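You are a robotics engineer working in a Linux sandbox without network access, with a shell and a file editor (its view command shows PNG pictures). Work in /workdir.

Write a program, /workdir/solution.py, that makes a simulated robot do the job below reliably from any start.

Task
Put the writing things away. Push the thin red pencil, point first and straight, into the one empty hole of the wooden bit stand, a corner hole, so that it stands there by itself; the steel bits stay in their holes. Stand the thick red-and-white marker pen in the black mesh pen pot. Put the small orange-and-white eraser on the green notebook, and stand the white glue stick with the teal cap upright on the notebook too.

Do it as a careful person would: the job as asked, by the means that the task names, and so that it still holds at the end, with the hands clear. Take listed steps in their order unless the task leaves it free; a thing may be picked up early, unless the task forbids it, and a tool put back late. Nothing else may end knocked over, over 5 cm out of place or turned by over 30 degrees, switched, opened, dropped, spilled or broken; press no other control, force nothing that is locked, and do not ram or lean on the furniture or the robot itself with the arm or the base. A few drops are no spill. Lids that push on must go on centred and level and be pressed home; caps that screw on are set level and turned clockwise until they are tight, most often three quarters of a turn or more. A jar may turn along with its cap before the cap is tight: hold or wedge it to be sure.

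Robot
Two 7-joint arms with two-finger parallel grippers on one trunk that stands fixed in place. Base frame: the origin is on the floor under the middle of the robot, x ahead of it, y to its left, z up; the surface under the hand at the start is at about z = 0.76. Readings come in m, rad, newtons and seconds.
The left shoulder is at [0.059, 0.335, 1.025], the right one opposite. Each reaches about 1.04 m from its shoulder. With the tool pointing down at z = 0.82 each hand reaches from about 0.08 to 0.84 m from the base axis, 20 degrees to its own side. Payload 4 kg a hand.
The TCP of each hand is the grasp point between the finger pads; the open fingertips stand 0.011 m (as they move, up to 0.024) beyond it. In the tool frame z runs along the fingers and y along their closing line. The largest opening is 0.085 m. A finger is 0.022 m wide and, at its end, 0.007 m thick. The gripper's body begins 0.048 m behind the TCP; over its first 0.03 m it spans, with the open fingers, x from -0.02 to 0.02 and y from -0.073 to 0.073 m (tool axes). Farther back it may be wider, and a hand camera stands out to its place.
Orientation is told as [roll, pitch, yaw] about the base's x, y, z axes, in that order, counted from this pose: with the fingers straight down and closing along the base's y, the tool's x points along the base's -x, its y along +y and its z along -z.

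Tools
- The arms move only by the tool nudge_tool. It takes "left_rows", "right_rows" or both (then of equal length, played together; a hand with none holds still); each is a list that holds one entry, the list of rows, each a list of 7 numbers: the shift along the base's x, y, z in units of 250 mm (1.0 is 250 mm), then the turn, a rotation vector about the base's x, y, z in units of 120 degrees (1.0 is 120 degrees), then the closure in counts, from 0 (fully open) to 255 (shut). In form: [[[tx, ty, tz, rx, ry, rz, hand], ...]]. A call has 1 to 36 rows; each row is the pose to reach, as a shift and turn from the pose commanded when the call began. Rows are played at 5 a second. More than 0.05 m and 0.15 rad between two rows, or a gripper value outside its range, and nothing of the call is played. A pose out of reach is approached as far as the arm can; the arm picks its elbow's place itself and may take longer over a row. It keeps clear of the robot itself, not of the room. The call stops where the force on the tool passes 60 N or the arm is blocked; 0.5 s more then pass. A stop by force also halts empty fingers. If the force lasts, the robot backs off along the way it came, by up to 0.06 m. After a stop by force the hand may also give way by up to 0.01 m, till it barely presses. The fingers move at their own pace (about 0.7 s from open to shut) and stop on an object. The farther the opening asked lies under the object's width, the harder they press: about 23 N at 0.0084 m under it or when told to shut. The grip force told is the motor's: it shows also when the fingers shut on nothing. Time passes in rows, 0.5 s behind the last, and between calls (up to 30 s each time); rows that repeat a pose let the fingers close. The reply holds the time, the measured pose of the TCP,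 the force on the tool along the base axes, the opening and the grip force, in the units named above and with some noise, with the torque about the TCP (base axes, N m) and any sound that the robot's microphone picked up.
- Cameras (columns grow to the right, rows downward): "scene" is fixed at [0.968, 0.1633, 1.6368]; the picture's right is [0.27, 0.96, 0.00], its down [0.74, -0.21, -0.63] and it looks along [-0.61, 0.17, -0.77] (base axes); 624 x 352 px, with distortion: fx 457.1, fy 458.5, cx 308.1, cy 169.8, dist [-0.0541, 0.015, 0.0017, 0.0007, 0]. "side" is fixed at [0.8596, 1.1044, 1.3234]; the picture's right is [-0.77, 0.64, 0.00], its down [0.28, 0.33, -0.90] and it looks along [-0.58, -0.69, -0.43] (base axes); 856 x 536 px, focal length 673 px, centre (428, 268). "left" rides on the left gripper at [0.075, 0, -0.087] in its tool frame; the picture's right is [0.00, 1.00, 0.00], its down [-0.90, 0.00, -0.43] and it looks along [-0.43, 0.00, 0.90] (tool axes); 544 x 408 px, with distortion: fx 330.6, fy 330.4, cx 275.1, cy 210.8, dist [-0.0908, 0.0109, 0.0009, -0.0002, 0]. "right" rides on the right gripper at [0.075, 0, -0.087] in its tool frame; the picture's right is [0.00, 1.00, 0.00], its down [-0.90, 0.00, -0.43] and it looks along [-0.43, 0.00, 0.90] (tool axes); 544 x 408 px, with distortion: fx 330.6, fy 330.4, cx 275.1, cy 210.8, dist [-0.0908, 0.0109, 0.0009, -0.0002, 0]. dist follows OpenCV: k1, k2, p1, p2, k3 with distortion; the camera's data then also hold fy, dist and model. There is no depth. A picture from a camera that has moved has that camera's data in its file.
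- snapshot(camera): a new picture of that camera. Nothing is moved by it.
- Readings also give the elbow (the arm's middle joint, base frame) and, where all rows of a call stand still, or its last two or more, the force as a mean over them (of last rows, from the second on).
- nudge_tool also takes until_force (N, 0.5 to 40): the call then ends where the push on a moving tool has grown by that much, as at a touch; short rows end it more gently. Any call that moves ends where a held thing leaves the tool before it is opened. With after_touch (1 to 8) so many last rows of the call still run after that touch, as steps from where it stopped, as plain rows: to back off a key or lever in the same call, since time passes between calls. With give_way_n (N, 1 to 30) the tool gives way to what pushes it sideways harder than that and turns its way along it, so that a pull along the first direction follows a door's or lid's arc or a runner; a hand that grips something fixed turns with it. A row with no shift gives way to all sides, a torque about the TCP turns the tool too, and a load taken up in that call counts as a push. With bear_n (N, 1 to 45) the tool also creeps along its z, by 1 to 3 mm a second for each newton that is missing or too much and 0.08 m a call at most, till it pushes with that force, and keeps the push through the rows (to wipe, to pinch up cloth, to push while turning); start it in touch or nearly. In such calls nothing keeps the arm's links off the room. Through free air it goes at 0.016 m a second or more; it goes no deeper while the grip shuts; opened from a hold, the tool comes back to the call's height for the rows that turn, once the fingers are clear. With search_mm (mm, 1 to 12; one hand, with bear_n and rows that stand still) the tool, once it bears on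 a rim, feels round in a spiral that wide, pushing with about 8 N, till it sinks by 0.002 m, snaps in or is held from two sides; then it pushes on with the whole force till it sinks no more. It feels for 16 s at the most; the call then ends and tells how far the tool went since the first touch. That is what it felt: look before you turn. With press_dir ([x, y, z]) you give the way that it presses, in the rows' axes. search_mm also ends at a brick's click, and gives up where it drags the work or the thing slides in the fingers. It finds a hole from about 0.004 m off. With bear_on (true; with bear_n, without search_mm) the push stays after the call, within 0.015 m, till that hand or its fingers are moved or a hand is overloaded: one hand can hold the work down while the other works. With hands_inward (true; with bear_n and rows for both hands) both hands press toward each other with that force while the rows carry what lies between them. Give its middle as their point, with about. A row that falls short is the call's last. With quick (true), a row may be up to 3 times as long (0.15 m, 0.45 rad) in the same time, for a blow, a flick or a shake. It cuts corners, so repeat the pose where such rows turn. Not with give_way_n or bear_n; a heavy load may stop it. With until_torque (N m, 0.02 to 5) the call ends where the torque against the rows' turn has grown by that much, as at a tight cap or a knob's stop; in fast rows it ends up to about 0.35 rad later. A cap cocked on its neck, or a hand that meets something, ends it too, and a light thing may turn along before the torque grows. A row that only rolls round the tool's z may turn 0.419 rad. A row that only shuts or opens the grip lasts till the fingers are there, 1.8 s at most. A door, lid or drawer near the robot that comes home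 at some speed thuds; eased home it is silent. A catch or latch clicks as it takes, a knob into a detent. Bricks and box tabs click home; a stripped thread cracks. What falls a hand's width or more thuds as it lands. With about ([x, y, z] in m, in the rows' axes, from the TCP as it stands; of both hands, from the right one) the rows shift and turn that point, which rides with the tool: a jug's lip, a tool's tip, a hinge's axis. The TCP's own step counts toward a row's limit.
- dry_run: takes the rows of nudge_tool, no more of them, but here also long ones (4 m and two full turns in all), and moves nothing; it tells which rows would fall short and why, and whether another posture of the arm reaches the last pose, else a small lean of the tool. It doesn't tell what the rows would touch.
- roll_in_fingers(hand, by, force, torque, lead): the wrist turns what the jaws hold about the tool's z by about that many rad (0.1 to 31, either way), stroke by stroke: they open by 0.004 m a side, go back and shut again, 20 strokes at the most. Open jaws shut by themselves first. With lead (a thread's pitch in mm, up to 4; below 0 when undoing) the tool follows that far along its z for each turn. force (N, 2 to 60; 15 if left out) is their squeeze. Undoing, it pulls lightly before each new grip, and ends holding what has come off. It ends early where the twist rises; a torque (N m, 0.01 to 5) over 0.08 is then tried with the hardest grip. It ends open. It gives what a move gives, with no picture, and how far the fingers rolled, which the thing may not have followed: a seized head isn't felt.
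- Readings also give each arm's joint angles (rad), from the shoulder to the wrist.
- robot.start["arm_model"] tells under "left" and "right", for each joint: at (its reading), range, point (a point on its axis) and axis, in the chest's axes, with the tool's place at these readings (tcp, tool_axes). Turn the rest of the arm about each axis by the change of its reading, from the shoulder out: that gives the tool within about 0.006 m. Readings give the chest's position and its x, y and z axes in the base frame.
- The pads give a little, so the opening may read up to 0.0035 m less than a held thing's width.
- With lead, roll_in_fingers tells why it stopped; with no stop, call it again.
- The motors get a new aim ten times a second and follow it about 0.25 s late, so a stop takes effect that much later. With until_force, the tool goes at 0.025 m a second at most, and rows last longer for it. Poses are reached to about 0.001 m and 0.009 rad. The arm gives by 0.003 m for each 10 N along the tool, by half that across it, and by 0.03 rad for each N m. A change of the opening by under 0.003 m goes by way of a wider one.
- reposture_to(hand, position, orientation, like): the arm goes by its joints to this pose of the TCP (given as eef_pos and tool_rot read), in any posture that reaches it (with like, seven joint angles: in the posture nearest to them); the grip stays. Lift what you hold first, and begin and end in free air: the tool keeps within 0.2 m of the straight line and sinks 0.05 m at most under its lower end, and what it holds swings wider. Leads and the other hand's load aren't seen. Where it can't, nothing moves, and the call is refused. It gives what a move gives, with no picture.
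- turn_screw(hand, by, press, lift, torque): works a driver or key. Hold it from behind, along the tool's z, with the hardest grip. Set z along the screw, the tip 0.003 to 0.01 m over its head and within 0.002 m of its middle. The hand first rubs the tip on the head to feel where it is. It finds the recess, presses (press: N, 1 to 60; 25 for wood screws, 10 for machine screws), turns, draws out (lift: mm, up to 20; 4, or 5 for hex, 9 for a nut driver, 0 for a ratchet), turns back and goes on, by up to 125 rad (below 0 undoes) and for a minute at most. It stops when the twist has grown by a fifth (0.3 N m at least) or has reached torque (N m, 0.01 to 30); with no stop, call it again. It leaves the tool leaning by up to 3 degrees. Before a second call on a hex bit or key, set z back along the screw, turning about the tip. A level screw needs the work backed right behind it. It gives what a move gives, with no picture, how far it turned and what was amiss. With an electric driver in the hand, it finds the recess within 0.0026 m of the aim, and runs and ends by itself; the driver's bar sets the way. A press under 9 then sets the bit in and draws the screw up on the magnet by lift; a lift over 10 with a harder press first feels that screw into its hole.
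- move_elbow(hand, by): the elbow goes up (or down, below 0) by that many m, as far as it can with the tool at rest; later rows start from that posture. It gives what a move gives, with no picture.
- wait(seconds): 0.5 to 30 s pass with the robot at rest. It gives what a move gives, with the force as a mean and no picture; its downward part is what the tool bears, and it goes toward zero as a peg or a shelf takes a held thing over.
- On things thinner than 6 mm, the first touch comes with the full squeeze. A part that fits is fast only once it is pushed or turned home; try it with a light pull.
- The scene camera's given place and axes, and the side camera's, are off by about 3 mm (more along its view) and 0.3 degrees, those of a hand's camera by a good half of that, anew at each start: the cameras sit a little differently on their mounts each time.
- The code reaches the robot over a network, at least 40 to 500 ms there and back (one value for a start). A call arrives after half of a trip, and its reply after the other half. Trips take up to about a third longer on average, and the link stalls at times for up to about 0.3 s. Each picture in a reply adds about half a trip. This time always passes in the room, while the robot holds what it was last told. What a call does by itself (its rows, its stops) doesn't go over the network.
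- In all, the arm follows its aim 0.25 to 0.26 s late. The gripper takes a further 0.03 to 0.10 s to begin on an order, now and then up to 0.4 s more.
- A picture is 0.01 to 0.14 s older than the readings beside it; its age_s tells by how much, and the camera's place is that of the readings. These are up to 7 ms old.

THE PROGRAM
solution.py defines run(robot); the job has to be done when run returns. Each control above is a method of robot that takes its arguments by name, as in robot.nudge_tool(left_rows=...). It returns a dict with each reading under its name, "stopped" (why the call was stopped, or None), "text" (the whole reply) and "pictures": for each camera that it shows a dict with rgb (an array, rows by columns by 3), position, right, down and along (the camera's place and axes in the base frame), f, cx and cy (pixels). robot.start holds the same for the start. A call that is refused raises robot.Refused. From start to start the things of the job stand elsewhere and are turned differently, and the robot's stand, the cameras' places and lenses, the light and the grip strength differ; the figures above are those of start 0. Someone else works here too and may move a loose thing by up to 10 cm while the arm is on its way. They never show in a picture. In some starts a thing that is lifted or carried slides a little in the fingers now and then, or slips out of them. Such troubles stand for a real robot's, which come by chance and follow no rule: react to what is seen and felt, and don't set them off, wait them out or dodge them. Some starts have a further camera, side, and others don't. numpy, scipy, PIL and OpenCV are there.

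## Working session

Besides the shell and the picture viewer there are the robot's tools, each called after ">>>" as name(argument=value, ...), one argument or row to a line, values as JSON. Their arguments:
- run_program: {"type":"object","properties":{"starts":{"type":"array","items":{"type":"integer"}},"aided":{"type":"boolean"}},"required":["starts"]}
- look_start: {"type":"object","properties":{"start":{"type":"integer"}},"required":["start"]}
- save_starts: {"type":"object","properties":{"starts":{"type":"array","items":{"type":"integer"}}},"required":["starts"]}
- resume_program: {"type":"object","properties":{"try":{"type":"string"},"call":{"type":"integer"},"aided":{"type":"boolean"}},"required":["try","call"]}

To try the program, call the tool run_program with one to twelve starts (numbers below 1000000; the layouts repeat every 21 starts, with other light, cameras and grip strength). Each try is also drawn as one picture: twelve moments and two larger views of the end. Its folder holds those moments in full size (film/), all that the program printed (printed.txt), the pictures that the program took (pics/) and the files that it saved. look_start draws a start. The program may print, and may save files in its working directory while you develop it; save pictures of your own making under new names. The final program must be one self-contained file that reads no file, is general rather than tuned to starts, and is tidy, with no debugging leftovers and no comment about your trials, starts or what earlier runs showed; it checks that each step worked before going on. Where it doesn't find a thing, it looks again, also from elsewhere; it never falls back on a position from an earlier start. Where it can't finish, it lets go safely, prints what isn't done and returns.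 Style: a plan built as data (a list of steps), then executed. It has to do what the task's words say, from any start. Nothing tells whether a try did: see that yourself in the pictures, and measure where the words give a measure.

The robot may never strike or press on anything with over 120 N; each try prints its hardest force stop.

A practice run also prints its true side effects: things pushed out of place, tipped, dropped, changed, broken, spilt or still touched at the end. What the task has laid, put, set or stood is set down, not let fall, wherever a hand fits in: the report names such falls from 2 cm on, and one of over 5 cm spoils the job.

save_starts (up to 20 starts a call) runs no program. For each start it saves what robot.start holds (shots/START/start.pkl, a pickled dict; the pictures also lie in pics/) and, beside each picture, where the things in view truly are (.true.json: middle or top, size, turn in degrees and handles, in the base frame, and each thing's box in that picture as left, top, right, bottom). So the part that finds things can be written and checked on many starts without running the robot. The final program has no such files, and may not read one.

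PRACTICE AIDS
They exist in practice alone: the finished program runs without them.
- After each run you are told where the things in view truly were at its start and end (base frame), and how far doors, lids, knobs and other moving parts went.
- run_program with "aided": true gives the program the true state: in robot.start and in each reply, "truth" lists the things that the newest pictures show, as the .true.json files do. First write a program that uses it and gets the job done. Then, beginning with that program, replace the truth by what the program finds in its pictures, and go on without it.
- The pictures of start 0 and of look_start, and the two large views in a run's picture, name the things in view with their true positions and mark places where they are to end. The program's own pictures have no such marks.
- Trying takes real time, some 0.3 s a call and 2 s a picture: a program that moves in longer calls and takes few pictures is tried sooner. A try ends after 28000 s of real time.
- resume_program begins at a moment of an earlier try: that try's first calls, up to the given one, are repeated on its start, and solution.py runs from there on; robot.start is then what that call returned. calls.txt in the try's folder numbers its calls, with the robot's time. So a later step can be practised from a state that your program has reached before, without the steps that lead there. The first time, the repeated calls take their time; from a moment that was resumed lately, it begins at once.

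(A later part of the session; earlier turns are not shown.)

```bash
cd /workdir && cat src/00_head.py src/30_model.py src/50_desk.py
```

```text
"""Put the writing things away: pencil into the bit stand, marker into the pen pot,
eraser and glue stick onto the notebook.

Things are found by fitting small colour models to the pictures. Every move is chosen
with a model of the arm and of what stands on the table. The job itself is the list PLAN.
"""
import itertools
from collections import deque
from contextlib import suppress
from dataclasses import dataclass, replace
from functools import partial

import cv2
import numpy as np
from scipy.spatial import ConvexHull
from scipy.spatial.transform import Rotation
from scipy.stats import theilslopes

TABLE = 0.76
UP = np.array([0.0, 0.0, 1.0])
HANDS = ("left", "right")


class Setback(Exception):
    """A try at a step went wrong in a way that another try may mend."""


class Slipped(Setback):
    """The held thing has left the fingers."""


class Stalled(Setback):
    """An arm didn't get where it was to go."""


class Awkward(Setback):
    """A thing lies so that no grip serves to put it away."""


class Missing(Setback):
    """A search all over the table hasn't found a thing."""


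def unit(v):
    return v / np.maximum(np.linalg.norm(v, axis=-1, keepdims=True), 1e-9)


def level(yaw):
    """Level unit vector(s) with this heading."""
    yaw = np.asarray(yaw, float)
    return np.stack([np.cos(yaw), np.sin(yaw), np.zeros_like(yaw)], -1)


def wrap(angle):
    return (angle + np.pi) % (2 * np.pi) - np.pi


def ramp(x, zero, one):
    return np.clip((x - zero) / (one - zero), 0.0, 1.0)


def apart(a, b):
    """Distance between two points as seen from above."""
    return float(np.hypot(a[0] - b[0], a[1] - b[1]))


def grid(*axes):
    return np.array(list(itertools.product(*axes)), float)


# ---------------------------------------------------------------- choosing poses and routes

UPPER_ARM, FOREARM, WRIST_TO_TCP = 0.4208, 0.3143, 0.3095
JOINT_SIGNS = {"left": np.array([-1, 1, 1, 1, 1, 1, 1]), "right": np.array([1, 1, -1, 1, -1, 1, -1])}
# Lowest and highest angles: shoulder swing (outward), elbow, forearm roll, wrist, tool roll.
EASY = np.array([[-0.8, 0.6, -1.8, 0.5, -2.4], [1.8, 2.2, 1.8, 1.7, 2.4]])
UTMOST = np.array([[-1.5, 0.2, -2.8, 0.12, -3.4], [2.4, 2.5, 2.8, 1.98, 3.4]])
RULED_OUT = 100.0           # costs are counted in seconds; this much means "not this way"
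SPEED, TURN_SPEED = 0.22, 0.66
CRUISE = TABLE + 0.11       # on the way, hand and load stay above this ...
BERTH = 0.03                # ... and this far from every known thing
YAWS = np.linspace(-np.pi, np.pi, 24, endpoint=False)


def posture(shoulder, poses):
    """Joint angles, elbow and wrist of the arm with its elbow up."""
    axes = axes_of(poses)
    wrist = poses[..., :3] - WRIST_TO_TCP * axes[..., 2]
    way = wrist - shoulder
    reach = np.linalg.norm(way, axis=-1)
    cosine = (reach ** 2 - UPPER_ARM ** 2 - FOREARM ** 2) / (2 * UPPER_ARM * FOREARM)
    bend = np.arccos(np.clip(cosine, -1, 1)) - np.maximum(cosine - 1, 0)
    swing = np.arctan2(way[..., 1], way[..., 0])
    lean = np.arccos(way[..., 2] / reach) - np.arctan2(FOREARM * np.sin(bend), UPPER_ARM + FOREARM * np.cos(bend))
    forearm = tool_frame(swing, np.pi - lean - bend) * [-1, -1, 1]
    hand = np.swapaxes(forearm, -1, -2) @ axes * [-1, -1, 1]
    angles = [swing, lean, np.zeros_like(lean), bend, np.arctan2(hand[..., 1, 2], hand[..., 0, 2]),
              np.arccos(np.clip(hand[..., 2, 2], -1, 1)), np.arctan2(hand[..., 2, 1], -hand[..., 2, 0])]
    return np.stack(angles, -1), wrist - FOREARM * forearm[..., 2], wrist


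def strain(shoulder, angles):
    """The cost of postures near the ends of the joints' ranges."""
    angles = angles[..., [0, 3, 4, 5, 6]] * [np.sign(shoulder[1]), 1, 1, 1, 1]
    excess = np.maximum(((angles[..., None, :] - EASY) / (UTMOST - EASY)).max(-2), 0)
    return (5 * excess ** 2 + RULED_OUT * ramp(excess, 1.0, 1.1)).sum(-1)


def placed(shoulder, poses, balls):
    """Middles and radii of the tool's balls and of the forearm's at these poses."""
    _, elbow, wrist = posture(shoulder, poses)
    middles = poses[..., None, :3] + balls[:, :3] @ np.swapaxes(axes_of(poses), -1, -2)
    forearm = wrist[..., None, :] + np.array([[0.25], [0.5], [0.75]]) * (elbow - wrist)[..., None, :]
    return np.concatenate([middles, forearm], -2), np.append(balls[:, 3], [0.055] * 3)


def posts_of(thing):
    """Upright cylinders (x, y, radius, top) that enclose a thing."""
    length, width, _ = thing.kind.size
    if thing.upright:
        return [[*thing.centre[:2], thing.kind.sway + (width + length * thing.slope) / 2, thing.top]]
    if thing.name == "notebook":
        points = thing.point(grid((-0.072, 0, 0.072), (-0.043, 0.043), (0,)))
        middles = [[*point[:2], 0.038, thing.top] for point in points]
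    else:
        along = np.linspace(-1, 1, int(length / 0.03) + 1) * (length - width) / 2
        top = thing.top + (BIT_HEIGHT if thing.name == "stand" else 0.0)
        middles = [[*(thing.centre + x * thing.axis)[:2], 0.55 * width, top] for x in along]
    corners = grid((-1, 1), (-1, 1), (0,)) * (np.array(thing.kind.size) / 2 - 0.007) if width > 0.05 else ()
    return middles + [[*thing.point(corner)[:2], 0.009, thing.top] for corner in corners]


def gaps(middles, radii, posts):
    """Each ball's distance from the nearest post."""
    beside = np.hypot(middles[..., :1] - posts[:, 0], middles[..., 1:2] - posts[:, 1]) - posts[:, 2]
    above = middles[..., 2:] - posts[:, 3]
    outside = np.hypot(np.maximum(beside, 0), np.maximum(above, 0))
    return (outside + np.minimum(np.maximum(beside, above), 0)).min(-1) - radii


def pose_cost(shoulder, poses, balls, posts):
    """The cost of poses that strain the arm or bring it close to things."""
    gap = gaps(*placed(shoulder, poses, balls), posts).min(-1)
    closeness = 10 * ramp(gap, BERTH, 0.0) ** 2 + 10 * ramp(gap, 0.008, 0.002) + RULED_OUT * ramp(gap, 0.002, -0.004)
    return strain(shoulder, posture(shoulder, poses)[0]) + closeness


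def duration(steps):
    """How long the arm takes for these changes of pose."""
    return np.maximum(np.linalg.norm(steps[..., :3], axis=-1) / SPEED,
                      np.linalg.norm(steps[..., 3:], axis=-1) / TURN_SPEED)


def nearest_turn(poses, start):
    """The same poses with their yaw counted the short way round from `start`."""
    return pose_of(poses[..., :3], start[..., 3] + wrap(poses[..., 3] - start[..., 3]), poses[..., 4])


def wound(shoulder, poses, start, roll=None):
    """The same poses with their yaw counted the way round that the last joint, now at `roll`,
    can go from `start`."""
    before, after = posture(shoulder, start)[0], posture(shoulder, poses)[0]
    roll = before[6] if roll is None else roll + wrap(before[6] - roll)
    nearest = roll + wrap(after[..., 6] - roll)
    turn = after[..., 0] - before[0] + roll - np.where(np.abs(nearest) < 3.25, nearest, after[..., 6])
    return nearest_turn(poses, pose_of(poses[..., :3], start[3] + turn, 0.0))


def route_cost(shoulder, roll, routes, balls, posts, hazard):
    """The cost of routes of equally many corners; `roll` is the last joint's present angle,
    and `hazard` gives the further cost of a second spent at a pose."""
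    steps = np.diff(routes, axis=1)
    share = np.linspace(0, 1, 12, endpoint=False)[:, None]
    poses = (routes[:, :-1, None] + share * steps[:, :, None]).reshape(len(routes), -1, 5)
    poses = np.concatenate([poses, routes[:, -1:]], 1)
    angles = np.unwrap(posture(shoulder, poses)[0], axis=1)
    angles[..., 6] += 2 * np.pi * np.round((roll - angles[:, :1, 6]) / (2 * np.pi))
    strains = strain(shoulder, angles)
    middles, radii = placed(shoulder, poses, balls)
    gap, height = gaps(middles, radii, posts), middles[..., 2] - radii
    least_gap, least_height = BERTH, CRUISE
    for end in (slice(0, 1), slice(-1, None)):
        away = middles - middles[:, end]
        least_gap = np.minimum(least_gap, gap[:, end] - 0.002 + 0.25 * np.linalg.norm(away, axis=-1))
        least_height = np.minimum(least_height, height[:, end] - 0.004 + 0.7 * np.linalg.norm(away[..., :2], axis=-1))
    closeness = np.maximum(least_gap - gap, 0).max((1, 2)) + 0.4 * np.maximum(least_height - height, 0).max((1, 2))
    length = duration(steps).sum(1) + 2 * np.linalg.norm(steps[..., :3], axis=-1).sum(1)
    length += 30 * np.tanh((duration(np.diff(poses, axis=1)) * hazard(poses[:, 1:])).sum(1) / 30)
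    return length + np.maximum(strains.max(1) - strains[:, 0], strains[:, -1]) + RULED_OUT * closeness / 0.015


def best_route(start, goal, cost):
    """Bends the straight way at two corners for as long as that lowers its cost."""
    rng = np.random.default_rng(0)
    route = np.linspace(start, goal, 4)
    raised = np.array([[start, moved(start, up=up), moved(goal, up=max(start[2] + up - goal[2], 0)), goal]
                       for up in (0.03, 0.06, 0.1, 0.15, 0.2, 0.26)])
    routes = np.concatenate([route[None], raised])
    for spread in (1.0, 1.0, 1.0, 0.7, 0.7, 0.5, 0.5, 0.5, 0.3, 0.3, 0.2, 0.2):
        costs = cost(routes)
        route = routes[np.argmin(costs)]
        routes = np.repeat(route[None], 40, 0)
        changes = rng.normal(size=(36, 2, 5)) * (rng.random((36, 2, 5)) < 0.3)
        routes[4:, 1:3] += changes * spread * [0.05, 0.05, 0.07, 0.6, 0.4]
        routes[1:4] += np.array([0.15, 0.4, 1.0])[:, None, None] * (np.linspace(start, goal, 4) - route)
    return route, float(costs.min())


# ---------------------------------------------------------------- knowing where things are

CHANGE_OF_HAND = 8.0
LOOKING_TILTS = np.array([-0.2, 0.0, 0.2, 0.45, 0.7, 0.9])
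VANTAGES = ((0.45, 0.3), (0.45, 0.75), (0.8, 0.45), (0.8, 0.0), (0.45, -0.1), (0.5, -0.5))


class Desk:
    """The robot's two arms and all that it knows about the things on the table."""

    def __init__(self, robot):
        self.robot = robot
        self.arms = {hand: Arm(robot, hand) for hand in HANDS}
        self.arm = None         # the one at work
        self.things = {}
        self.sure = set()       # seen well by a hand's camera
        self.put_away = set()
        self.fallen = set()     # those that have slipped out of the fingers
        self.first_seen = {}
        self.last_seen = {}
        self.mistaken = {name: [] for name in KINDS}
        self.earlier_views = {name: deque(maxlen=3) for name in KINDS}
        self.hole = None        # the empty one, in the stand's own frame
        self.failed = []        # (hand, pose) that could not be reached or did not work
        self.bad_grips = []     # those that have not caught their thing
        self.taken_with = {}    # the grip in which each thing was last picked up from where it lay
        self.pencil_floor = None    # where the pencil's point was left in the hole
        self.watch = None       # follows the pencil while it is held
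        pictures = robot.start["pictures"]
        self.fixed_cameras = [camera for camera in pictures if camera not in HANDS]
        for hand, arm in self.arms.items():
            self.notice(arm.view(pictures[hand]), KINDS)
        self.survey([self.arms[camera].view(picture) if camera in HANDS else View(picture)
                     for camera, picture in pictures.items()], [name for name in KINDS if name not in self.sure])

    def posts(self, *without):
        """All that is to be kept clear of, the robot's own columns included."""
        columns = [[*arm.shoulder[:2], 0.06, arm.shoulder[2] + 0.06] for arm in self.arms.values()]
        return np.array([[0.0, 0.0, 0.05, 2.0], *columns,
                         *(post for name, thing in self.things.items() if name not in without
                           for post in posts_of(thing))])

    def hazard(self, load, poses):
        """The cost of a second with a load at these poses, for what it would fall on. The table surely
        reaches as far as the things that were found on it; near that border a thing may bounce off."""
        if not load:
            return 0.0
        ground = np.vstack([outline_of(thing)[:, :2] for thing in {**self.things, **self.first_seen}.values()])
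        sides = ConvexHull(ground).equations
        centres = poses[..., :3] + axes_of(poses) @ load.centre
        beyond = (centres[..., :2] @ sides[:, :2].T + sides[:, 2]).max(-1)
        over_bits = ramp(self.things["stand"].inset(centres), -0.05, 0.0) if "stand" in self.things else 0.0
        return 8 * ramp(beyond + 0.4 * (centres[..., 2] - TABLE), -0.06, 0.16) ** 2 + 2 * over_bits

    def sight(self, view, name, near=None):
        """The best fit of a thing that is still about, standing or lying. From one side the two may
        look alike; earlier pictures tell them apart."""
        avoid = () if near else self.mistaken[name]
        if name == "pot":
            return find_pot([view], near, avoid=avoid)
        fits = [(self.find_resting(view, name, upright, near, avoid), bias) for upright, bias in KINDS[name].stances]
        if name == "eraser" and name in self.fallen:
            fits.append((self.find_resting(view, name, 0, near, avoid, on_edge=True), -0.08))
        if name == "pencil" and self.pencil_floor is not None:
            fits.append((find_in_hole([view], self.pencil_floor), 0.0))
        fits = [(fit, fit.score + bias + self.backing(fit)) for fit, bias in fits if fit]
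        self.earlier_views[name].append(view)
        return max(fits, key=lambda rated: rated[1])[0] if fits else None

    def find_resting(self, view, name, upright, near, avoid, on_edge=False):
        """The best fit of a thing on the table or on the notebook."""
        fit = find(view, name, TABLE, upright, near, avoid=avoid, on_edge=on_edge)
        notebook, pot = self.things.get("notebook"), self.things.get("pot")
        if fit and upright and pot and apart(fit.centre, pot.centre) < pot.kind.size[1] / 2:
            return None
        if fit and notebook and name not in ("notebook", "stand") and notebook.inset(fit.centre) > -0.02:
            raised = find(view, name, notebook.top, upright, fit, 0.06, on_edge=on_edge)
            if raised and notebook.inset(raised.centre) > 0:
                return raised
        return fit

    def backing(self, fit):
        return sum(max(view.match(fit.kind, fit.centre[None], fit.axis[None])[0] - FOUND, 0.0)
                   for view in self.earlier_views[fit.name])

    def believe(self, thing, sure=False):
        old = self.things.get(thing.name)
        if thing.name in ("stand", "notebook") and old and thing.axis @ old.axis < 0:
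            thing = replace(thing, axis=-thing.axis)
        self.things[thing.name] = thing
        self.last_seen[thing.name] = thing.centre
        if sure:
            self.sure.add(thing.name)
            self.first_seen.setdefault(thing.name, thing)

    def forget(self, name):
        self.things.pop(name, None)
        self.sure.discard(name)
        self.put_away.discard(name)
        if name == "stand":
            self.hole = None

    def notice(self, view, names):
        """Takes in those of these things that a hand's camera shows whole and beyond doubt."""
        for name in names:
            known = self.things.get(name)
            settled = name == "stand" and self.hole is not None
            if settled or known and (in_hole(known) or view.shows(outline_of(known)) < 0.9):
                continue
            fit = self.sight(view, name, known)
            if fit and fit.score > fit.kind.bars[0] + (0.0 if known else 0.08) and view.shows(outline_of(fit)) > 0.9:
                self.believe(fit, sure=True)

    def survey(self, views, names):
        """Takes for each thing the place that most of these pictures agree on."""
        for name in names:
            if name == "pot":
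                pot = find_pot(views, avoid=self.mistaken[name])
                fits = [pot] if pot.score > 0.25 * len(views) ** 0.7 else []
            else:
                fits = [fit for fit in (self.sight(view, name) for view in views) if fit and fit.score > FOUND + 0.05]
            if fits:
                self.believe(max(fits, key=lambda fit: fit.score + sum(
                    other.score - FOUND for other in fits if apart(fit.centre, other.centre) < 0.04)))

    def fixed_views(self):
        return [View(self.robot.snapshot(camera=camera)["pictures"][camera]) for camera in self.fixed_cameras]

    def search(self, name):
        """Yields sets of pictures that may show a thing: first with no move, then from where it last
        was, then from all over the table."""
        if self.arm:
            yield [self.arm.view()]
        yield self.fixed_views()
        if name in self.last_seen:
            self.look_at(self.last_seen[name], 0.42)
            yield [self.arm.view()]
        for place in VANTAGES:
            self.look_at(np.array([*place, TABLE]), 0.42)
            yield [self.arm.view()]

    def locate(self, name, sure=False):
        """A thing's place. If it isn't known, it is looked for."""
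        pictures = self.search(name)
        while True:
            if name in self.things and sure and name not in self.sure:
                self.look_at(self.things[name].centre, 0.3)
                if not self.look_again(name):
                    self.mistaken[name].append(self.last_seen[name])
            if name in self.things:
                return self.things[name]
            views = next(pictures, None)
            if views is None:
                self.mistaken[name].clear()
                raise Missing(f"the {name} is nowhere to be seen")
            self.survey(views, [name])

    def look_again(self, name, others=True):
        """Looks for a thing near its known place with the working hand; forgets it if it isn't there."""
        view, known = self.arm.view(), self.things[name]
        fit = self.sight(view, name, known)
        hidden = 1 - view.shows(outline_of(fit)) if fit else 1.0
        anywhere, sighted, seen_well = (fit or known).kind.bars
        needed = anywhere * (1 - (1.0 if name == "pot" else 0.25) * hidden) if hidden < 0.6 else np.inf
        if fit and hidden < 0.8 and apart(fit.centre, known.centre) < 0.012:
            needed = min(needed, seen_well if name in self.sure else sighted)
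        if not fit or fit.score < needed:
            if name not in self.sure and view.shows(outline_of(known)) > 0.8:
                self.mistaken[name].append(known.centre)
            self.failed.append((self.arm.hand, self.arm.pose))
            self.forget(name)
            return None
        self.believe(fit, sure=True)
        if others:
            self.notice(view, [other for other in self.things if other != name and other not in self.put_away])
        return view

    def effort(self, hand, poses):
        """The cost of getting a hand to these poses, and of trying again what has failed."""
        arm = self.arms[hand]
        cost = duration(wound(arm.shoulder, poses, arm.pose, arm.roll) - arm.pose)
        if self.arm and hand != self.arm.hand:
            cost = cost + CHANGE_OF_HAND
        for failed_hand, pose in self.failed:
            if failed_hand == hand:
                cost = cost + 15 * ramp(duration(nearest_turn(poses, pose) - pose), 0.9, 0.0)
        return cost

    def use(self, hand):
        """Sets one arm to work, after parking the other."""
        for arm in () if self.arm else self.arms.values():
            if arm.twisted:
                arm.raise_elbow()
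        if self.arm is not self.arms[hand]:
            self.park(self.arms[HANDS[1 - HANDS.index(hand)]])
            self.arm = self.arms[hand]
        return self.arm

    def pose_costs(self, arm, poses):
        return pose_cost(arm.shoulder, poses, arm.balls(), self.posts())

    def park(self, arm):
        place = arm.shoulder + [0.17, 0.45 * np.sign(arm.shoulder[1]), 0.03]
        if np.linalg.norm(arm.position - place) > 0.02:
            poses = pose_of(place, YAWS, 0.0)
            self.go(arm, poses, self.pose_costs(arm, poses))

    def go(self, arm, poses, costs=0.0, then=lambda choice: ()):
        """Takes an arm to the cheapest of these poses that it can reach; `then` gives the poses
        that it must be able to go on to from there."""
        poses = np.atleast_2d(poses)
        unwound = False
        for attempt in range(5):
            choice = np.argmin(costs + self.effort(arm.hand, poses))
            if arm.travel(poses[choice], self.posts(), partial(self.hazard, arm.load), then(choice)):
                return
            if not unwound and (arm.twisted or attempt == 2):
                arm.unwind()
                unwound = True
            else:
                self.failed.append((arm.hand, poses[choice]))
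        raise Stalled(f"the {arm.hand} arm finds no way there")

    def look_at(self, point, distance, tilts=LOOKING_TILTS, yaws=YAWS):
        """Brings a hand's camera to the most convenient of these views of a point, looking past its load."""
        poses, hands = looking_at(point, *grid(yaws, tilts).T, distance), HANDS
        if self.arm and self.arm.load:
            poses, hands = moved(poses, across=0.3 * distance), [self.arm.hand]
        costs = {hand: self.pose_costs(self.arms[hand], poses) + 2 * np.abs(poses[:, 4] - 0.1) for hand in hands}
        hand = min(hands, key=lambda hand: np.min(costs[hand] + self.effort(hand, poses)))
        self.go(self.use(hand), poses, costs[hand])

    def look_round(self, point):
        """Yields a growing list of close pictures of a point, taken from two sides."""
        views, yaws = [], YAWS
        for _ in range(2):
            self.look_at(point, 0.3, (-0.75, -0.55, 0.9), yaws)
            views.append(self.arm.view())
            yield views
            yaws = self.arm.pose[3] + np.array([-1.5, -1.2, -0.9, 0.9, 1.2, 1.5])
```

```bash
cd /workdir && cat src/60_take.py src/80_plan.py
```

```text
# ---------------------------------------------------------------- picking up

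PLAYS = ((0.026, 0.0), (0.014, 4.0))    # how much wider than a thing the fingers open, and the dislike of that
TIGHT_PLAYS = (*PLAYS, (0.008, 12.0))   # the same when they only get it out of an awkward place
RELEASE = 0.02                          # how much wider they open to let go
THIN = 0.01                             # thinner things are pinched with the fingertips on the table
REAR_IN_SIGHT = 0.041                   # how far behind the pinch the camera sees a held pencil
TOPPLED = 0.14                          # the slope beyond which the pencil no longer counts as straight


@dataclass
class Grip:
    pose: np.ndarray
    load: Load
    dislike: float
    opening: float = MAX_OPENING
    hand: str = ""

    @property
    def tips(self):
        return self.pose[:3] + grid((0,), (-self.opening / 2, self.opening / 2), (0.02,)) @ axes_of(self.pose).T

    def likeness(self, other):
        """From 0 to 1: how nearly two grips put the fingertips in the same places."""
        return ramp(np.linalg.norm(self.tips[:, None] - other.tips, axis=-1).min(1).max(), 0.011, 0.002)


def grip_on(thing, pose, down, width, dislike):
    axes, stays_on_edge = axes_of(pose), thing.on_edge and down[2] < 0
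    load = Load(thing.name, (thing.centre - pose[:3]) @ axes, thing.axis @ axes, down @ axes, width, stays_on_edge)
    return Grip(pose, load, dislike)


def low_pinch(point, support, yaw, tilt, width):
    """The pose in which the pads pinch over `point` with their lowest corner just above the support."""
    tip = fingertip(width)
    pose = pose_with([-PAD_HALF_WIDTH * min(tilt / 0.7, 1.0), 0.0, tip], point, yaw, tilt)
    pose[2] = support + 0.001 + tip * np.cos(tilt) + PAD_HALF_WIDTH * np.sin(tilt)
    return pose


def grips_on(thing, step):
    """All the ways to take a thing. A rod that lies is taken with the fingers slanting toward
    the end that is to go down; slanting as much the other way then stands it up."""
    length, width, _ = thing.kind.size
    if in_hole(thing):
        pinch = thing.centre + (length / 2 - step.holds[0][0]) * thing.axis
        poses = [pose_with([-0.003, 0, 0.013], pinch, yaw, slant - np.arctan2(-thing.axis[2], level(yaw) @ thing.axis))
                 for yaw in thing.yaw + YAWS for slant in (0.61, 0.785, 0.96)]
        return [grip_on(thing, pose, thing.axis, width, 0.0)
                for pose in poses if abs(thing.axis @ axes_of(pose)[:, 1]) < 0.06]
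    if thing.upright:
        pinch = thing.centre + (step.holds[0][0] - length / 2) * UP
        return [grip_on(thing, pose_with([0, 0, 0.008], pinch, yaw, tilt), -UP, width, 3 * tilt)
                for yaw, tilt in grid(YAWS, (0.0, 0.35, 0.7, 0.95))]
    if thing.on_edge and step.target:       # by its ends, like a rod that points across
        return [grip_on(thing, low_pinch(thing.centre - 0.0115 * level(yaw), thing.foot, yaw, 0.785, length),
                        level(yaw), length, 0.0) for yaw in thing.yaw + np.array([-0.5, 0.5]) * np.pi]
    if not step.ends:
        return [grip_on(thing, low_pinch(thing.point([shift, 0, 0]), thing.foot, thing.yaw + turn, tilt, span),
                        -UP, span, 3 * tilt + 60 * span + 50 * abs(shift))
                for turn, span in zip(np.pi / 2 * np.arange(4), (width, length) * 2) if span < MAX_OPENING
                for shift in (length * np.linspace(-0.45, 0.45, 7) if thing.kind.round else (0.0,))
                for tilt in (0.0, 0.3, 0.6, 0.85)]
    grips = []
    for end, (reach, tilt, dislike) in itertools.product(step.ends, step.holds):
        down = end * thing.axis
        pinch = thing.centre + (length / 2 - reach) * down
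        pose = low_pinch(pinch, thing.foot, np.arctan2(down[1], down[0]), tilt, width)
        grips.append(grip_on(thing, pose, down, width, dislike))
    return grips


def puts_for(desk, step, hand, load):
    """All the poses in which a hand could put its load away, and their costs."""
    spots = step.spots(desk, step)
    yaws = np.tile(YAWS + desk.things[step.target].yaw, len(spots))
    feet, dislike = np.repeat(spots[:, :3], len(YAWS), 0), np.repeat(spots[:, 3], len(YAWS))
    poses = pose_with(load.foot, feet, yaws, load.tilt)
    shoulder, posts = desk.arms[hand].shoulder, desk.posts(step.thing, step.target)
    balls = np.vstack([hand_balls(min(load.width + RELEASE, MAX_OPENING)), load.balls()])
    stages = poses, moved(poses, up=step.over), moved(poses, *step.hover), moved(poses, back=0.08)
    costs = np.max([pose_cost(shoulder, stage, balls, posts) for stage in stages], axis=0)
    if step.target == "stand":      # best square to the stand, and not reaching over the bits
        costs += 8 * np.sin(2 * (yaws - desk.things["stand"].yaw)) ** 2
        costs += 5 * ramp(level(yaws) @ outward(desk), -0.2, -0.7)
    return poses, costs + dislike


def best_grip(desk, step, thing, resolve=1.0):
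    """The hand and grip that make taking a thing and putting it away easiest, and their cost.
    The more `resolve`, the less readily the hand leaves the place where it is."""
    grips = [replace(grip, opening=min(grip.load.width + play, MAX_OPENING), dislike=grip.dislike + dislike)
             for grip in grips_on(thing, step) for play, dislike in (PLAYS if step.target else TIGHT_PLAYS)]
    poses = np.array([grip.pose for grip in grips])
    posts = desk.posts(thing.name, *(["notebook"] if thing.foot > TABLE + 0.005 else []))
    choices = []
    for hand in [desk.taken_with[thing.name].hand] if in_hole(thing) else HANDS:
        arm, puts = desk.arms[hand], {}
        for grip, effort in zip(grips, desk.effort(hand, poses)):
            stages = np.array([grip.pose, moved(grip.pose, up=0.06)])
            risk = pose_cost(arm.shoulder, stages, hand_balls(grip.opening), posts).max()
            cost = grip.dislike + risk
            if step.target:
                cost += RULED_OUT * ramp(risk, 20, 40)      # rather lay it elsewhere first
                key = (round(grip.load.tilt, 2), round(grip.load.foot[2], 3), grip.load.width)
                if key not in puts:
                    put_poses, put_costs = puts_for(desk, step, hand, grip.load)
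                    best = np.argsort(put_costs)[:80]
                    puts[key] = put_poses[best], put_costs[best]
                put_poses, put_costs = puts[key]
                cost += np.min(put_costs + duration(wound(arm.shoulder, put_poses, grip.pose) - grip.pose))
            effort = resolve * (effort + 15 * sum(grip.likeness(bad) for bad in desk.bad_grips))
            choices.append((cost + min(effort, RULED_OUT / 2), replace(grip, hand=hand), cost))
    return min(choices, key=lambda choice: choice[0])[1:]


def gauge_lean(desk):
    """Fits the pencil in the hole to two pictures from different sides. If it is straight, it is put away."""
    *_, views = desk.look_round(desk.pencil_floor + 0.08 * UP)
    fit = find_in_hole(views, desk.pencil_floor)
    if fit.score < FOUND:
        desk.forget("pencil")
        raise Setback("the pencil isn't in the hole")
    desk.believe(fit, sure=True)
    if fit.slope < TOPPLED:
        desk.put_away.add("pencil")
    return fit


def line_up(desk, step):
    """Brings open fingers right before a thing, following it if it is moved, and gives the grip.
    If the last look loses a thing that then turns out not to have moved, that look is left out."""
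    settled, lost_at = 0, []    # how many looks in a row found it in its place
    for _ in range(10):
        thing = desk.locate(step.thing)
        if in_hole(thing) and thing.name not in desk.sure:
            thing = gauge_lean(desk)
        if step.thing in desk.put_away:
            raise Setback(f"the {step.thing} is where it belongs after all")
        grip, cost = best_grip(desk, step, thing, resolve=8.0 if settled > 1 else 1.0)
        if cost > RULED_OUT or step.ends and not thing.upright and len(desk.bad_grips) > 2:
            if step.thing in desk.sure:
                raise Awkward(f"no grip on the {step.thing} serves")
            desk.locate(step.thing, sure=True)
            continue
        arm = desk.use(grip.hand)
        arm.opening = grip.opening
        ready = moved(grip.pose, back=0.07) if in_hole(thing) else moved(grip.pose, up=thing.top + 0.037 - grip.pose[2])
        if settled and arm.is_at(ready, 0.008, 0.1):
            return grip
        try:
            if settled or in_hole(thing):
                desk.go(arm, ready, then=lambda choice: [grip.pose])
            else:
                views = looking_at(thing.centre, grip.pose[3], LOOKING_TILTS, 0.25 + thing.height / 2)
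                desk.go(arm, views, desk.pose_costs(arm, views) + 2 * np.abs(LOOKING_TILTS - grip.pose[4]),
                        then=lambda choice: [ready, grip.pose])
        except Stalled:
            desk.failed.append((arm.hand, grip.pose))
            raise
        if in_hole(thing) or settled and any(thing.agrees(place) for place in lost_at):
            return grip
        seen = desk.look_again(step.thing, others=not settled)
        stayed = seen and apart(thing.centre, desk.things[step.thing].centre) < (0.015 if settled else 0.05)
        if settled and not stayed:
            lost_at.append(thing)
        settled = settled + 1 if stayed else 0
    raise Setback(f"the {step.thing} doesn't stay where it was seen")


class PencilWatch:
    """Follows how the pencil slides and swings between the pads, by comparing the ends of its
    paint with a picture taken while it still lay level on the table."""

    def __init__(self, arm):
        self.arm, self.first, self.swing = arm, arm.load, 0.0
        rear, self.front = self.measure(arm.view())[0]
        self.ends = np.array([rear if abs(self.front - rear - PAINT_LENGTH) < 0.009 else np.nan, self.front])

    def measure(self, view):
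        return paint_ends(view, self.arm.in_room(self.first.centre), self.arm.axes @ self.first.axis)

    def update(self, view):
        """A swing changes the paint's seeming length. With the rear end out of sight, a small
        move of the front end is taken for a swing and a large one for a slide."""
        centre, axis = self.first.centre, self.first.axis
        ends, beside = self.measure(view)
        rear, front = ends
        if np.isnan(front):
            return
        across = unit(np.cross(axis, CAMERA - centre))
        toward = np.cross(across, axis)
        pinch = ([-PAD_HALF_WIDTH, 0.0, fingertip(self.first.width)] - centre) @ axis
        levers = (ends - (CAMERA - centre) @ axis) * (ends - pinch) / ((CAMERA - centre) @ toward)
        swing = np.diff(ends - self.ends)[0] / np.diff(levers)[0]
        if rear > pinch - REAR_IN_SIGHT and abs(swing) < 0.2:
            self.swing = swing
        elif abs(front - self.front) < 0.0045:
            self.swing += (front - self.front) / levers[1]
        self.front = front
        reach = front - levers[1] * self.swing - pinch
        paint_end = centre + (pinch + reach) * axis + reach * self.swing * toward + beside[1] * across
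        axis = unit(axis + self.swing * toward + np.diff(beside)[0] / PAINT_LENGTH * across)
        self.arm.load = replace(self.first, centre=paint_end - PAINT_END * axis, axis=axis, down=axis)


def take(desk, step):
    """Picks a thing up and lifts it a little."""
    grip = line_up(desk, step)
    arm, thing = desk.arm, desk.things[step.thing]
    desk.bad_grips.append(grip)
    if in_hole(thing):
        arm.follow(grip.pose)
    elif grip.load.width < THIN:
        arm.lower(moved(grip.pose, up=-0.006), step=0.003)
    else:
        arm.lower(moved(grip.pose, up=0.001), step=0.005)
    if arm.position[2] > grip.pose[2] + (0.002 if grip.load.width < THIN and not in_hole(thing) else 0.004):
        raise Setback(f"the fingers met something on their way down to the {step.thing}")
    arm.set_fingers(SHUT)
    width = float(arm.read("width"))
    desk.forget(step.thing)
    if not 0.45 * min(thing.kind.size) < width < grip.load.width + 0.005:
        arm.set_fingers(grip.opening)
        raise Setback(f"the fingers missed the {step.thing}")
    desk.bad_grips.pop()
    to_tool = arm.axes.T @ tool_frame(arm.pose[3], grip.pose[4])
    arm.load = replace(grip.load, centre=arm.in_tool(thing.centre) * [1, 0, 1],
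                       axis=to_tool @ grip.load.axis, down=to_tool @ grip.load.down, width=width)
    watched = thing.name == "pencil" and arm.load.endwise
    if watched:
        desk.watch = PencilWatch(arm)
    if in_hole(thing):
        pull_out(desk)
        return take(desk, step)
    desk.taken_with[thing.name] = replace(grip, pose=arm.pose)
    arm.follow(moved(arm.pose, up=0.04))
    if watched and thing.name in desk.fallen and abs(desk.watch.front - PAINT_END) > 0.007:
        put_back(desk)
        raise Setback("the pencil lay aslant on something")


def get_hold(desk, step):
    """Takes a thing. If no grip serves for its step where it lies, it is first laid elsewhere."""
    try:
        take(desk, step)
    except Awkward:
        take(desk, replace(step, target=None, ends=()))
        lay_anew(desk, step)
        take(desk, step)


def fetch(desk, step):
    """Gets a step's thing into a hand, held so that it can be put away."""
    load = desk.arm and desk.arm.load
    if load and load.name == step.thing and load.endwise == bool(step.ends):
        return
    if load:
        put_back(desk)
    prepare(desk, step)
    with suppress(Setback):
        desk.locate("pot", sure=True)
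    if step.thing == "eraser" and step.thing in desk.fallen:
        with suppress(Awkward):
            turn_face_up(desk, step)
    get_hold(desk, step)


# ---------------------------------------------------------------- the plan

@dataclass(frozen=True)
class Step:
    words: str
    thing: str
    target: str
    spots: object           # gives the places (x, y, z, dislike) for the thing's foot
    put: object
    check: object           # gives the thing if pictures show it put away
    over: float             # the height from which the thing is lowered
    hover: tuple            # up, back, aside and across from the end pose: there the target is looked at again
    ends: tuple = ()        # the ends (along its x) that may go down; none if it is laid flat
    holds: tuple = ()       # ways to grip it: distance from that end, the fingers' slant, dislike


PLAN = [
    Step("push the pencil into the empty hole of the bit stand", "pencil", "stand",
         hole_spots, push_in, pencil_stands, over=0.037, hover=(0.037, 0.0, 0.05, 0.018), ends=(1,),
         holds=((0.12, 0.785, 0), (0.138, 0.785, 3), (0.12, 0.61, 6), (0.09, 0.785, 25), (0.09, 0.61, 30))),
    Step("stand the marker in the pen pot", "marker", "pot",
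         pot_spots, stand_in_pot, marker_stands, over=0.12, hover=(0.0, 0.19, 0.0, 0.07), ends=(-1, 1),
         holds=((0.118, 0.785, 0), (0.118, 0.61, 3), (0.116, 0.45, 7))),
    Step("put the eraser on the notebook", "eraser", "notebook",
         notebook_spots, set_down, on_notebook("eraser", False), over=0.03, hover=(0.03, 0.19)),
    Step("stand the glue stick on the notebook", "glue", "notebook",
         notebook_spots, set_down, on_notebook("glue", True), over=MOST_SLIDE, hover=(0.03, 0.17), ends=(-1,),
         holds=((0.066, 0.785, 0), (0.075, 0.61, 5))),
]
TRIES = 10      # at each step ...
ROUNDS = 3      # ... in each round through what is left of the plan


def prepare(desk, step):
    """Makes sure that a step's target is known."""
    desk.locate(step.target, sure=step.target == "pot")
    if step.target == "stand" and desk.hole is None:
        find_empty_hole(desk)


def confirm(desk, step, views):
    """Tells whether one of these pictures, or else a close look, shows a step's result."""
    if step.thing not in desk.things:
        return False
    fit, looks = None, itertools.chain(([view] for view in views), desk.look_round(desk.things[step.thing].centre))
    with suppress(Setback):
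        fit = next(filter(None, (step.check(desk, look) for look in looks)), None)
    if fit:
        desk.believe(fit)
        desk.put_away.add(step.thing)
    else:
        desk.forget(step.thing)
    return bool(fit)


def recover(desk, step, setback, give_up):
    """Gets the hand clear after a setback; to give up, it also sets its load down."""
    arm = desk.arm
    try:
        if isinstance(setback, Slipped):
            desk.fallen.add(step.thing)
            desk.last_seen[step.thing] = np.append(arm.position[:2], TABLE)
            arm.set_fingers(0.03)
        if arm and arm.position[2] < TABLE + 0.25:
            arm.follow(moved(arm.pose, up=0.07))
        if arm and arm.load and give_up:
            put_back(desk)
    except Setback as second:
        print(f"  and {second}")


def carry_out(desk, step):
    desk.failed.clear()
    desk.bad_grips.clear()
    for attempt in range(TRIES):
        hopeless = False
        try:
            fetch(desk, step)
            step.put(desk, step)
            if step.thing not in desk.put_away and not confirm(desk, step, [desk.arm.view()]):
                print(f"  the {step.thing} isn't where it belongs")
        except Setback as setback:
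            print(f"  {setback}")
            hopeless = isinstance(setback, Missing)
            recover(desk, step, setback, give_up=hopeless or attempt % 2 == 1)
        if hopeless or step.thing in desk.put_away:
            return


def withdraw(desk):
    """Sets down whatever is still held, if need be right under the hand, and draws the hand clear."""
    arm = desk.arm
    if not arm:
        return
    with suppress(Setback):
        if arm.load:
            put_back(desk)
    with suppress(Setback):
        if arm.load:
            arm.lower(moved(arm.pose, up=TABLE - arm.position[2]), step=0.005)
            let_go(desk, back=0.0)
    with suppress(Setback):
        desk.park(arm)


def still_to_do(desk):
    """Looks at the whole job once more and gives the steps whose result isn't there."""
    withdraw(desk)
    views = desk.fixed_views()
    return [step for step in PLAN if step.thing not in desk.put_away or not confirm(desk, step, views)]


def run(robot):
    desk, steps = Desk(robot), PLAN
    for _ in range(ROUNDS):
        for step in steps:
            carry_out(desk, step)
        steps = still_to_do(desk)
        if not steps:
            break
    withdraw(desk)
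    for step in steps:
        print(f"NOT DONE: {step.words}")
```

```bash
cd /workdir && cat src/70_put.py; cat dev/res.sh dev/hook_resume.py dev/build.sh
```

```text
# ---------------------------------------------------------------- putting away

CLEAR_HOLE = 0.65           # the contrast of the empty hole in plain view ...
SHADED_HOLE = 0.35          # ... and with the pencil right beside it
MOST_SLIDE = 0.05           # a load may hang this much lower in the fingers than where it was gripped
# The pencil's lean toward the hand and to the side, before and after it is propped on the hole's rim.
FIRST_LEAN, LAST_LEAN = np.radians([-1.3, 0.4]), np.radians([0.35, 1.65])
SKID = np.radians(3.1)      # with more lean than this its point slides away


def find_empty_hole(desk):
    """Looks closely at the stand's four corner holes, from further sides while in doubt."""
    votes, failed_before = np.zeros(len(CORNER_HOLES)), len(desk.failed)
    for _ in range(4):
        stand = desk.locate("stand")
        desk.look_at(stand.centre, 0.24, tilts=(0.2, 0.45))
        view = desk.look_again("stand")
        desk.failed.append((desk.arm.hand, desk.arm.pose))
        if view:
            desk.believe(fit_holes(view, desk.things["stand"]))
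            corners = desk.things["stand"].point(CORNER_HOLES)
            if view.shows(corners) > 0.99:
                votes += emptiness(view, corners)
            if np.diff(np.sort(votes))[-1] > 0.1:
                desk.hole = CORNER_HOLES[np.argmax(votes)]
                del desk.failed[failed_before:]
                return
    raise Setback("no corner hole looks empty")


def outward(desk):
    """The level direction from the empty hole to its corner of the stand."""
    return desk.things["stand"].frame @ unit(np.sign(desk.hole) * [1, 1, 0])


def hole_spots(desk, step):
    return np.array([[*desk.things["stand"].point(desk.hole - HOLE_DEPTH * UP), 0.0]])


def pot_spots(desk, step):
    return np.array([[*desk.things["pot"].centre[:2], TABLE + POT_FLOOR, 0.0]])


def notebook_spots(desk, step):
    """Places well inside the cover. The first thing goes off the middle, to leave room for the second."""
    notebook = desk.things["notebook"]
    local = grid((-0.05, -0.025, 0.0, 0.025, 0.05), (-0.03, 0.0, 0.03), (notebook.height / 2,))
    points = notebook.point(local)
    others = [thing for thing in desk.things.values()
              if thing.name not in ("notebook", step.thing) and notebook.inset(thing.centre) > 0]
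    crowded = np.abs(local[:, 0]) < 0.04
    if others:
        room = np.array([min(apart(point, other.centre) for other in others) for point in points])
        crowded = ramp(room, 0.072, 0.055)
    return np.column_stack([points, 30 * np.linalg.norm(local[:, :2], axis=1) + 30 * crowded])


def see_target(desk, step):
    return desk.look_again(step.target, others=False)


def see_hole(desk, step):
    """Places the stand anew by its empty hole, or forgets it if that isn't about where it should be."""
    view, stand = desk.arm.view(), desk.things["stand"]
    hole, contrast = centre_hole(view, stand.point(desk.hole))
    if contrast < CLEAR_HOLE or emptiness(view, hole[None])[0] < 0.02:
        desk.failed.append((desk.arm.hand, desk.arm.pose))
        desk.forget("stand")
        return None
    desk.believe(replace(stand, centre=stand.centre + hole - stand.point(desk.hole)))
    return view


def bring(desk, step, see):
    """Carries the load to just over its target, following that if it is moved.
    Gives the pose in which to put it and the last picture."""
    arm, view = desk.arm, None
    for _ in range(6):
        prepare(desk, step)
        poses, costs = puts_for(desk, step, arm.hand, arm.load)
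        if costs.min() > RULED_OUT:
            raise Setback(f"the {arm.hand} hand can't get at the {step.target}")
        hovers = moved(poses, *step.hover)
        costs += 2 * desk.hazard(arm.load, hovers) * (step.target != "stand")
        choice = np.argmin(costs + desk.effort(arm.hand, hovers))
        if view and arm.is_at(hovers[choice], 0.04, 0.15):
            return poses[choice], view
        desk.go(arm, hovers, costs, then=lambda choice: [moved(poses[choice], up=step.over), poses[choice]])
        view = see(desk, step)
    raise Setback(f"the {step.target} doesn't stay where it was seen")


def let_go(desk, back=0.08):
    """Opens the fingers and draws them away; the thing is taken to be where they left it."""
    arm = desk.arm
    load, arm.load = arm.load, None
    desk.believe(load.at(arm.pose))
    arm.set_fingers(min(load.width + RELEASE, MAX_OPENING))
    with suppress(Stalled):
        arm.follow(moved(arm.pose, back=0.6 * back), moved(arm.pose, back=back, up=0.03))


def free_places(desk):
    """Places known to have room for the load, and the dislike of each: where it or a longer thing
    lay at first, and where it was last taken from."""
    name = desk.arm.load.name
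    last = desk.taken_with[name]
    longer = [other for other in desk.taken_with if KINDS[other].size[0] > KINDS[name].size[0]]
    return [(desk.first_seen[name], 0.0), (last.load.at(last.pose), 25.0),
            *((desk.first_seen[other], 2.0) for other in longer if not desk.first_seen[other].upright)]


def ways_to_rest(desk):
    """Poses that set the load down on a free place, and their costs. It is best turned as the thing was."""
    arm, turns, poses, costs = desk.arm, YAWS[::2], [], []
    for place, dislike in free_places(desk):
        load = arm.load
        if load.endwise and load.tilt < 0 and not place.upright:
            load = replace(load, down=np.cross(load.down, [0, 1, 0]))
        yaws = place.yaw - load.at(pose_of(place.centre, 0.0, load.tilt)).yaw + turns
        poses.extend(pose_with(load.foot, np.append(place.centre[:2], TABLE), yaws, load.tilt))
        costs.extend(dislike + np.where(place.upright, 10.0, 30 * np.abs(np.sin(turns)) + 2 * np.abs(turns)))
    return np.array(poses), costs + desk.pose_costs(arm, np.array(poses))


def lay_down(desk, poses, costs):
    """Lowers the load at the cheapest of these poses until it touches, and lets go."""
    arm = desk.arm
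    desk.go(arm, moved(poses, up=0.04), costs)
    arm.lower(moved(arm.pose, up=-0.055), step=0.003)
    let_go(desk, back=0.0)


def put_back(desk):
    lay_down(desk, *ways_to_rest(desk))


def lay_anew(desk, step):
    """Sets the load down so that a grip serves for its step."""
    poses, costs = ways_to_rest(desk)
    for index in np.flatnonzero(costs < RULED_OUT):
        costs[index] += best_grip(desk, step, desk.arm.load.at(poses[index]))[1]
    lay_down(desk, poses, costs + RULED_OUT * (costs >= RULED_OUT))
    desk.bad_grips.clear()


def pull_out(desk):
    """Draws the pencil out of the hole and lays it down again, to take it afresh."""
    arm = desk.arm
    arm.follow(pose_of(arm.position - 0.015 * arm.axes @ arm.load.down, *arm.pose[3:]), moved(arm.pose, up=0.045))
    desk.pencil_floor = None
    put_back(desk)


def set_down(desk, step):
    """Lowers the load onto its target until it touches, and lets go there."""
    pose, _ = bring(desk, step, see_target)
    arm = desk.arm
    desk.go(arm, moved(pose, up=step.over))
    if not arm.lower(moved(pose, up=-0.025), step=0.004):
        raise Setback(f"the {step.thing} met nothing where the {step.target} should be")
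    if arm.position[2] > pose[2] + MOST_SLIDE:
        desk.forget(step.target)
        raise Setback(f"the {step.thing} met something on its way down")
    let_go(desk)


def turn_face_up(desk, step):
    """An eraser that has landed on its edge is laid flat. One that lies face down is taken by one end,
    set on the other a little past upright, and left to settle on its other face."""
    tipping = replace(step, ends=(1, -1), holds=((0.05, 0.96, 0),))
    for _ in range(3):
        line_up(desk, replace(step, target=None))
        eraser = desk.things[step.thing]
        if eraser.on_edge:
            print("  the eraser lies on its edge")
            get_hold(desk, step)
        elif not shows_lettering(desk.arm.view(), eraser):
            print("  the eraser lies face down")
            get_hold(desk, tipping)
            tilt = desk.arm.load.tilt - 0.3
            desk.arm.load = replace(desk.arm.load, down=np.array([-np.sin(tilt), 0.0, np.cos(tilt)]))
        else:
            return
        set_down(desk, step)
        desk.forget(step.thing)


def stand_in_pot(desk, step):
    """Sets the marker down in the pot. If it slips right over the pot, it may be there all the same."""
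    try:
        set_down(desk, step)
    except Slipped as slip:
        place = desk.last_seen["pot"]
        if apart(desk.arm.position, place) > 0.07:
            raise
        print(f"  {slip} over the pot")
        desk.believe(Thing("marker", place + 0.025 * UP, UP))
        desk.arm.set_fingers(0.04)
        desk.arm.follow(moved(desk.arm.pose, up=0.07))


def pencil_lean(desk):
    """Looks at the held pencil and gives its lean as a level vector."""
    arm = desk.arm
    desk.watch.update(arm.view())
    return -(arm.axes @ arm.load.down) * [1, 1, 0]


def prop_up(desk):
    """The hole is too wide to hold the pencil upright, unless its point lies against the wall and
    it leans a little onto the rim there. So the point is drawn to the wall, toward the hand and
    to one side, and set on the floor; only then is the pencil tipped that way."""
    arm, stand = desk.arm, desk.things["stand"]
    floor, lean = arm.position[2], pencil_lean(desk)
    near = level(stand.yaw + np.round((arm.pose[3] - stand.yaw) / (np.pi / 2)) * np.pi / 2)
    side = np.cross(UP, near)
    ways = np.array([near, np.copysign(1.0, lean @ side) * side])
    arm.edge(0.003 * UP, np.cross(UP, FIRST_LEAN @ ways - lean), about=arm.in_room(arm.load.foot))
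    drags = np.array([[0.003, 0.0, 0.0], [0.004, 0.003, 0.25], [0.005, 0.004, 1.0]])
    arm.shift(*drags @ np.vstack([ways, (floor - 0.001 - arm.position[2]) * UP]))
    for _ in range(3):
        lacking = np.maximum(LAST_LEAN - ways @ pencil_lean(desk), 0.0)
        if lacking.max() < np.radians(0.35):
            break
        arm.shift(0.11 * lacking @ ways - 0.0002 * UP)


def release_pencil(desk):
    """Opens the fingers just clear of the propped pencil. If it follows a pad, they take it again."""
    arm = desk.arm
    desk.pencil_floor = arm.in_room(arm.load.foot)
    arm.set_fingers(arm.load.width + 0.008)
    if abs(pencil_lean(desk) @ arm.axes[:, 1]) > SKID:
        arm.set_fingers(SHUT)
        pull_out(desk)
        raise Setback("the pencil didn't stand by itself")
    let_go(desk)
    if gauge_lean(desk).slope > TOPPLED:
        raise Setback("the pencil toppled in the hole")


def probe(desk, aim, yaw, depth):
    """Lowers the pencil over a point until it meets something. Gives where its point then
    seems to be, and the picture."""
    arm = desk.arm
    pose = pose_with(arm.load.foot, aim, yaw, arm.load.tilt)
    height = max(arm.position[2] - pose[2], 0.005)
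    arm.follow(moved(arm.pose, up=pose[2] + height - arm.position[2]), moved(pose, up=height))
    touched = arm.lower(moved(pose, up=-depth), step=0.002 if height < 0.01 else 0.003)
    view = arm.view()
    desk.watch.update(view)
    tip = arm.in_room(arm.load.foot)
    if not touched or tip[2] > aim[2] + 0.009:
        desk.forget("stand")
        raise Setback("the pencil doesn't meet the stand where it should")
    return tip, view


def push_in(desk, step):
    """Rests the pencil's point on the wood beside the hole, where one picture shows exactly how
    far apart the two are, then pushes it home and sets it plumb."""
    pose, view = bring(desk, step, see_hole)
    desk.watch.update(view)
    stand, sideways = desk.things["stand"], axes_of(pose)[:, 1]
    hole = stand.point(desk.hole)
    desk.pencil_floor = hole - HOLE_DEPTH * UP
    tip, view = probe(desk, hole + np.copysign(0.0105, sideways @ outward(desk)) * sideways, pose[3], 0.012)
    seen, contrast = centre_hole(view, hole)
    aim = tip + seen - view.on_plane(view.project(tip), hole[2])[0]
    for offset in np.vstack([[0, 0, 0], circle(0.002, 5)]) if contrast > SHADED_HOLE else ():
        tip, _ = probe(desk, aim + offset, pose[3], HOLE_DEPTH + 0.005)
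        if tip[2] < aim[2] - 0.7 * HOLE_DEPTH:
            prop_up(desk)
            return release_pencil(desk)
    desk.forget("stand")
    raise Setback("the pencil doesn't find the hole")


def pencil_stands(desk, views):
    fit = find_in_hole(views, desk.pencil_floor)
    return fit if fit.score > 0.7 and fit.slope < TOPPLED else None


def marker_stands(desk, views):
    place = desk.last_seen["pot"]
    fit = find_in_pot(views[-1], place)
    good = fit.score > 0.73 and views[-1].shows(outline_of(fit)) > 0.7
    return replace(fit, centre=np.append(place[:2], fit.centre[2]), axis=UP) if good else None


def on_notebook(name, upright):
    def check(desk, views):
        fit, notebook = desk.sight(views[-1], name, desk.things[name]), desk.things.get("notebook")
        good = fit and fit.score > fit.kind.bars[0] - 0.06 and fit.upright == upright and not fit.on_edge
        return fit if good and notebook and notebook.inset(fit.centre) > 0.02 else None
    return check
#!/bin/bash
# usage: res.sh 'python assignments'
cd /workdir; dev/build.sh dev; echo "$1" >> solution.py; cat dev/hook_resume.py >> solution.py

# ======== RESUME HOOK ========
def run(robot):
    st = dict(robot.start)
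    print(sorted(k for k in st if not k.startswith(('left', 'right'))))
    if 'arm_model' not in st:
        st['arm_model'] = {'left': {'point': [[0.059, 0.335, 0]]}, 'right': {'point': [[0.059, -0.335, 0]]}}
    st['pictures'] = {}
    for cam in ('scene', 'side', 'left', 'right'):
        try: st['pictures'][cam] = robot.snapshot(camera=cam)['pictures'][cam]
        except robot.Refused: pass
    p = _Proxy(robot); p.start = st
    try:
        desk = Desk(p); desk.fallen |= set(_FALLEN); desk.arm = desk.arms[_HAND]
        for n in _FALLEN:
            if n in desk.things: desk.forget(n)
        for n, (c, yaw) in _FIRST.items():
            desk.first_seen[n] = Thing(n, np.array(c), UP if yaw is None else level(np.radians(yaw)))
        if '_PENCIL' in globals():
            desk.pencil_floor = np.array([*_PENCIL, 0.77]); desk.believe(Thing('pencil', desk.pencil_floor + 0.086 * UP, -UP)); desk.put_away.add('pencil')
        for step in PLAN:
            if step.thing in _STEPS: carry_out(desk, step)
        withdraw(desk)
    except _Abort: print('ABORT')
    except Exception:
        _log(_tb.format_exc()); raise
#!/bin/bash
cd /workdir; cat src/*.py > solution.py
[ "$1" = dev ] && cat dev/hook.py >> solution.py
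python3 -c "import ast;ast.parse(open('solution.py').read())" && wc -l solution.py
```

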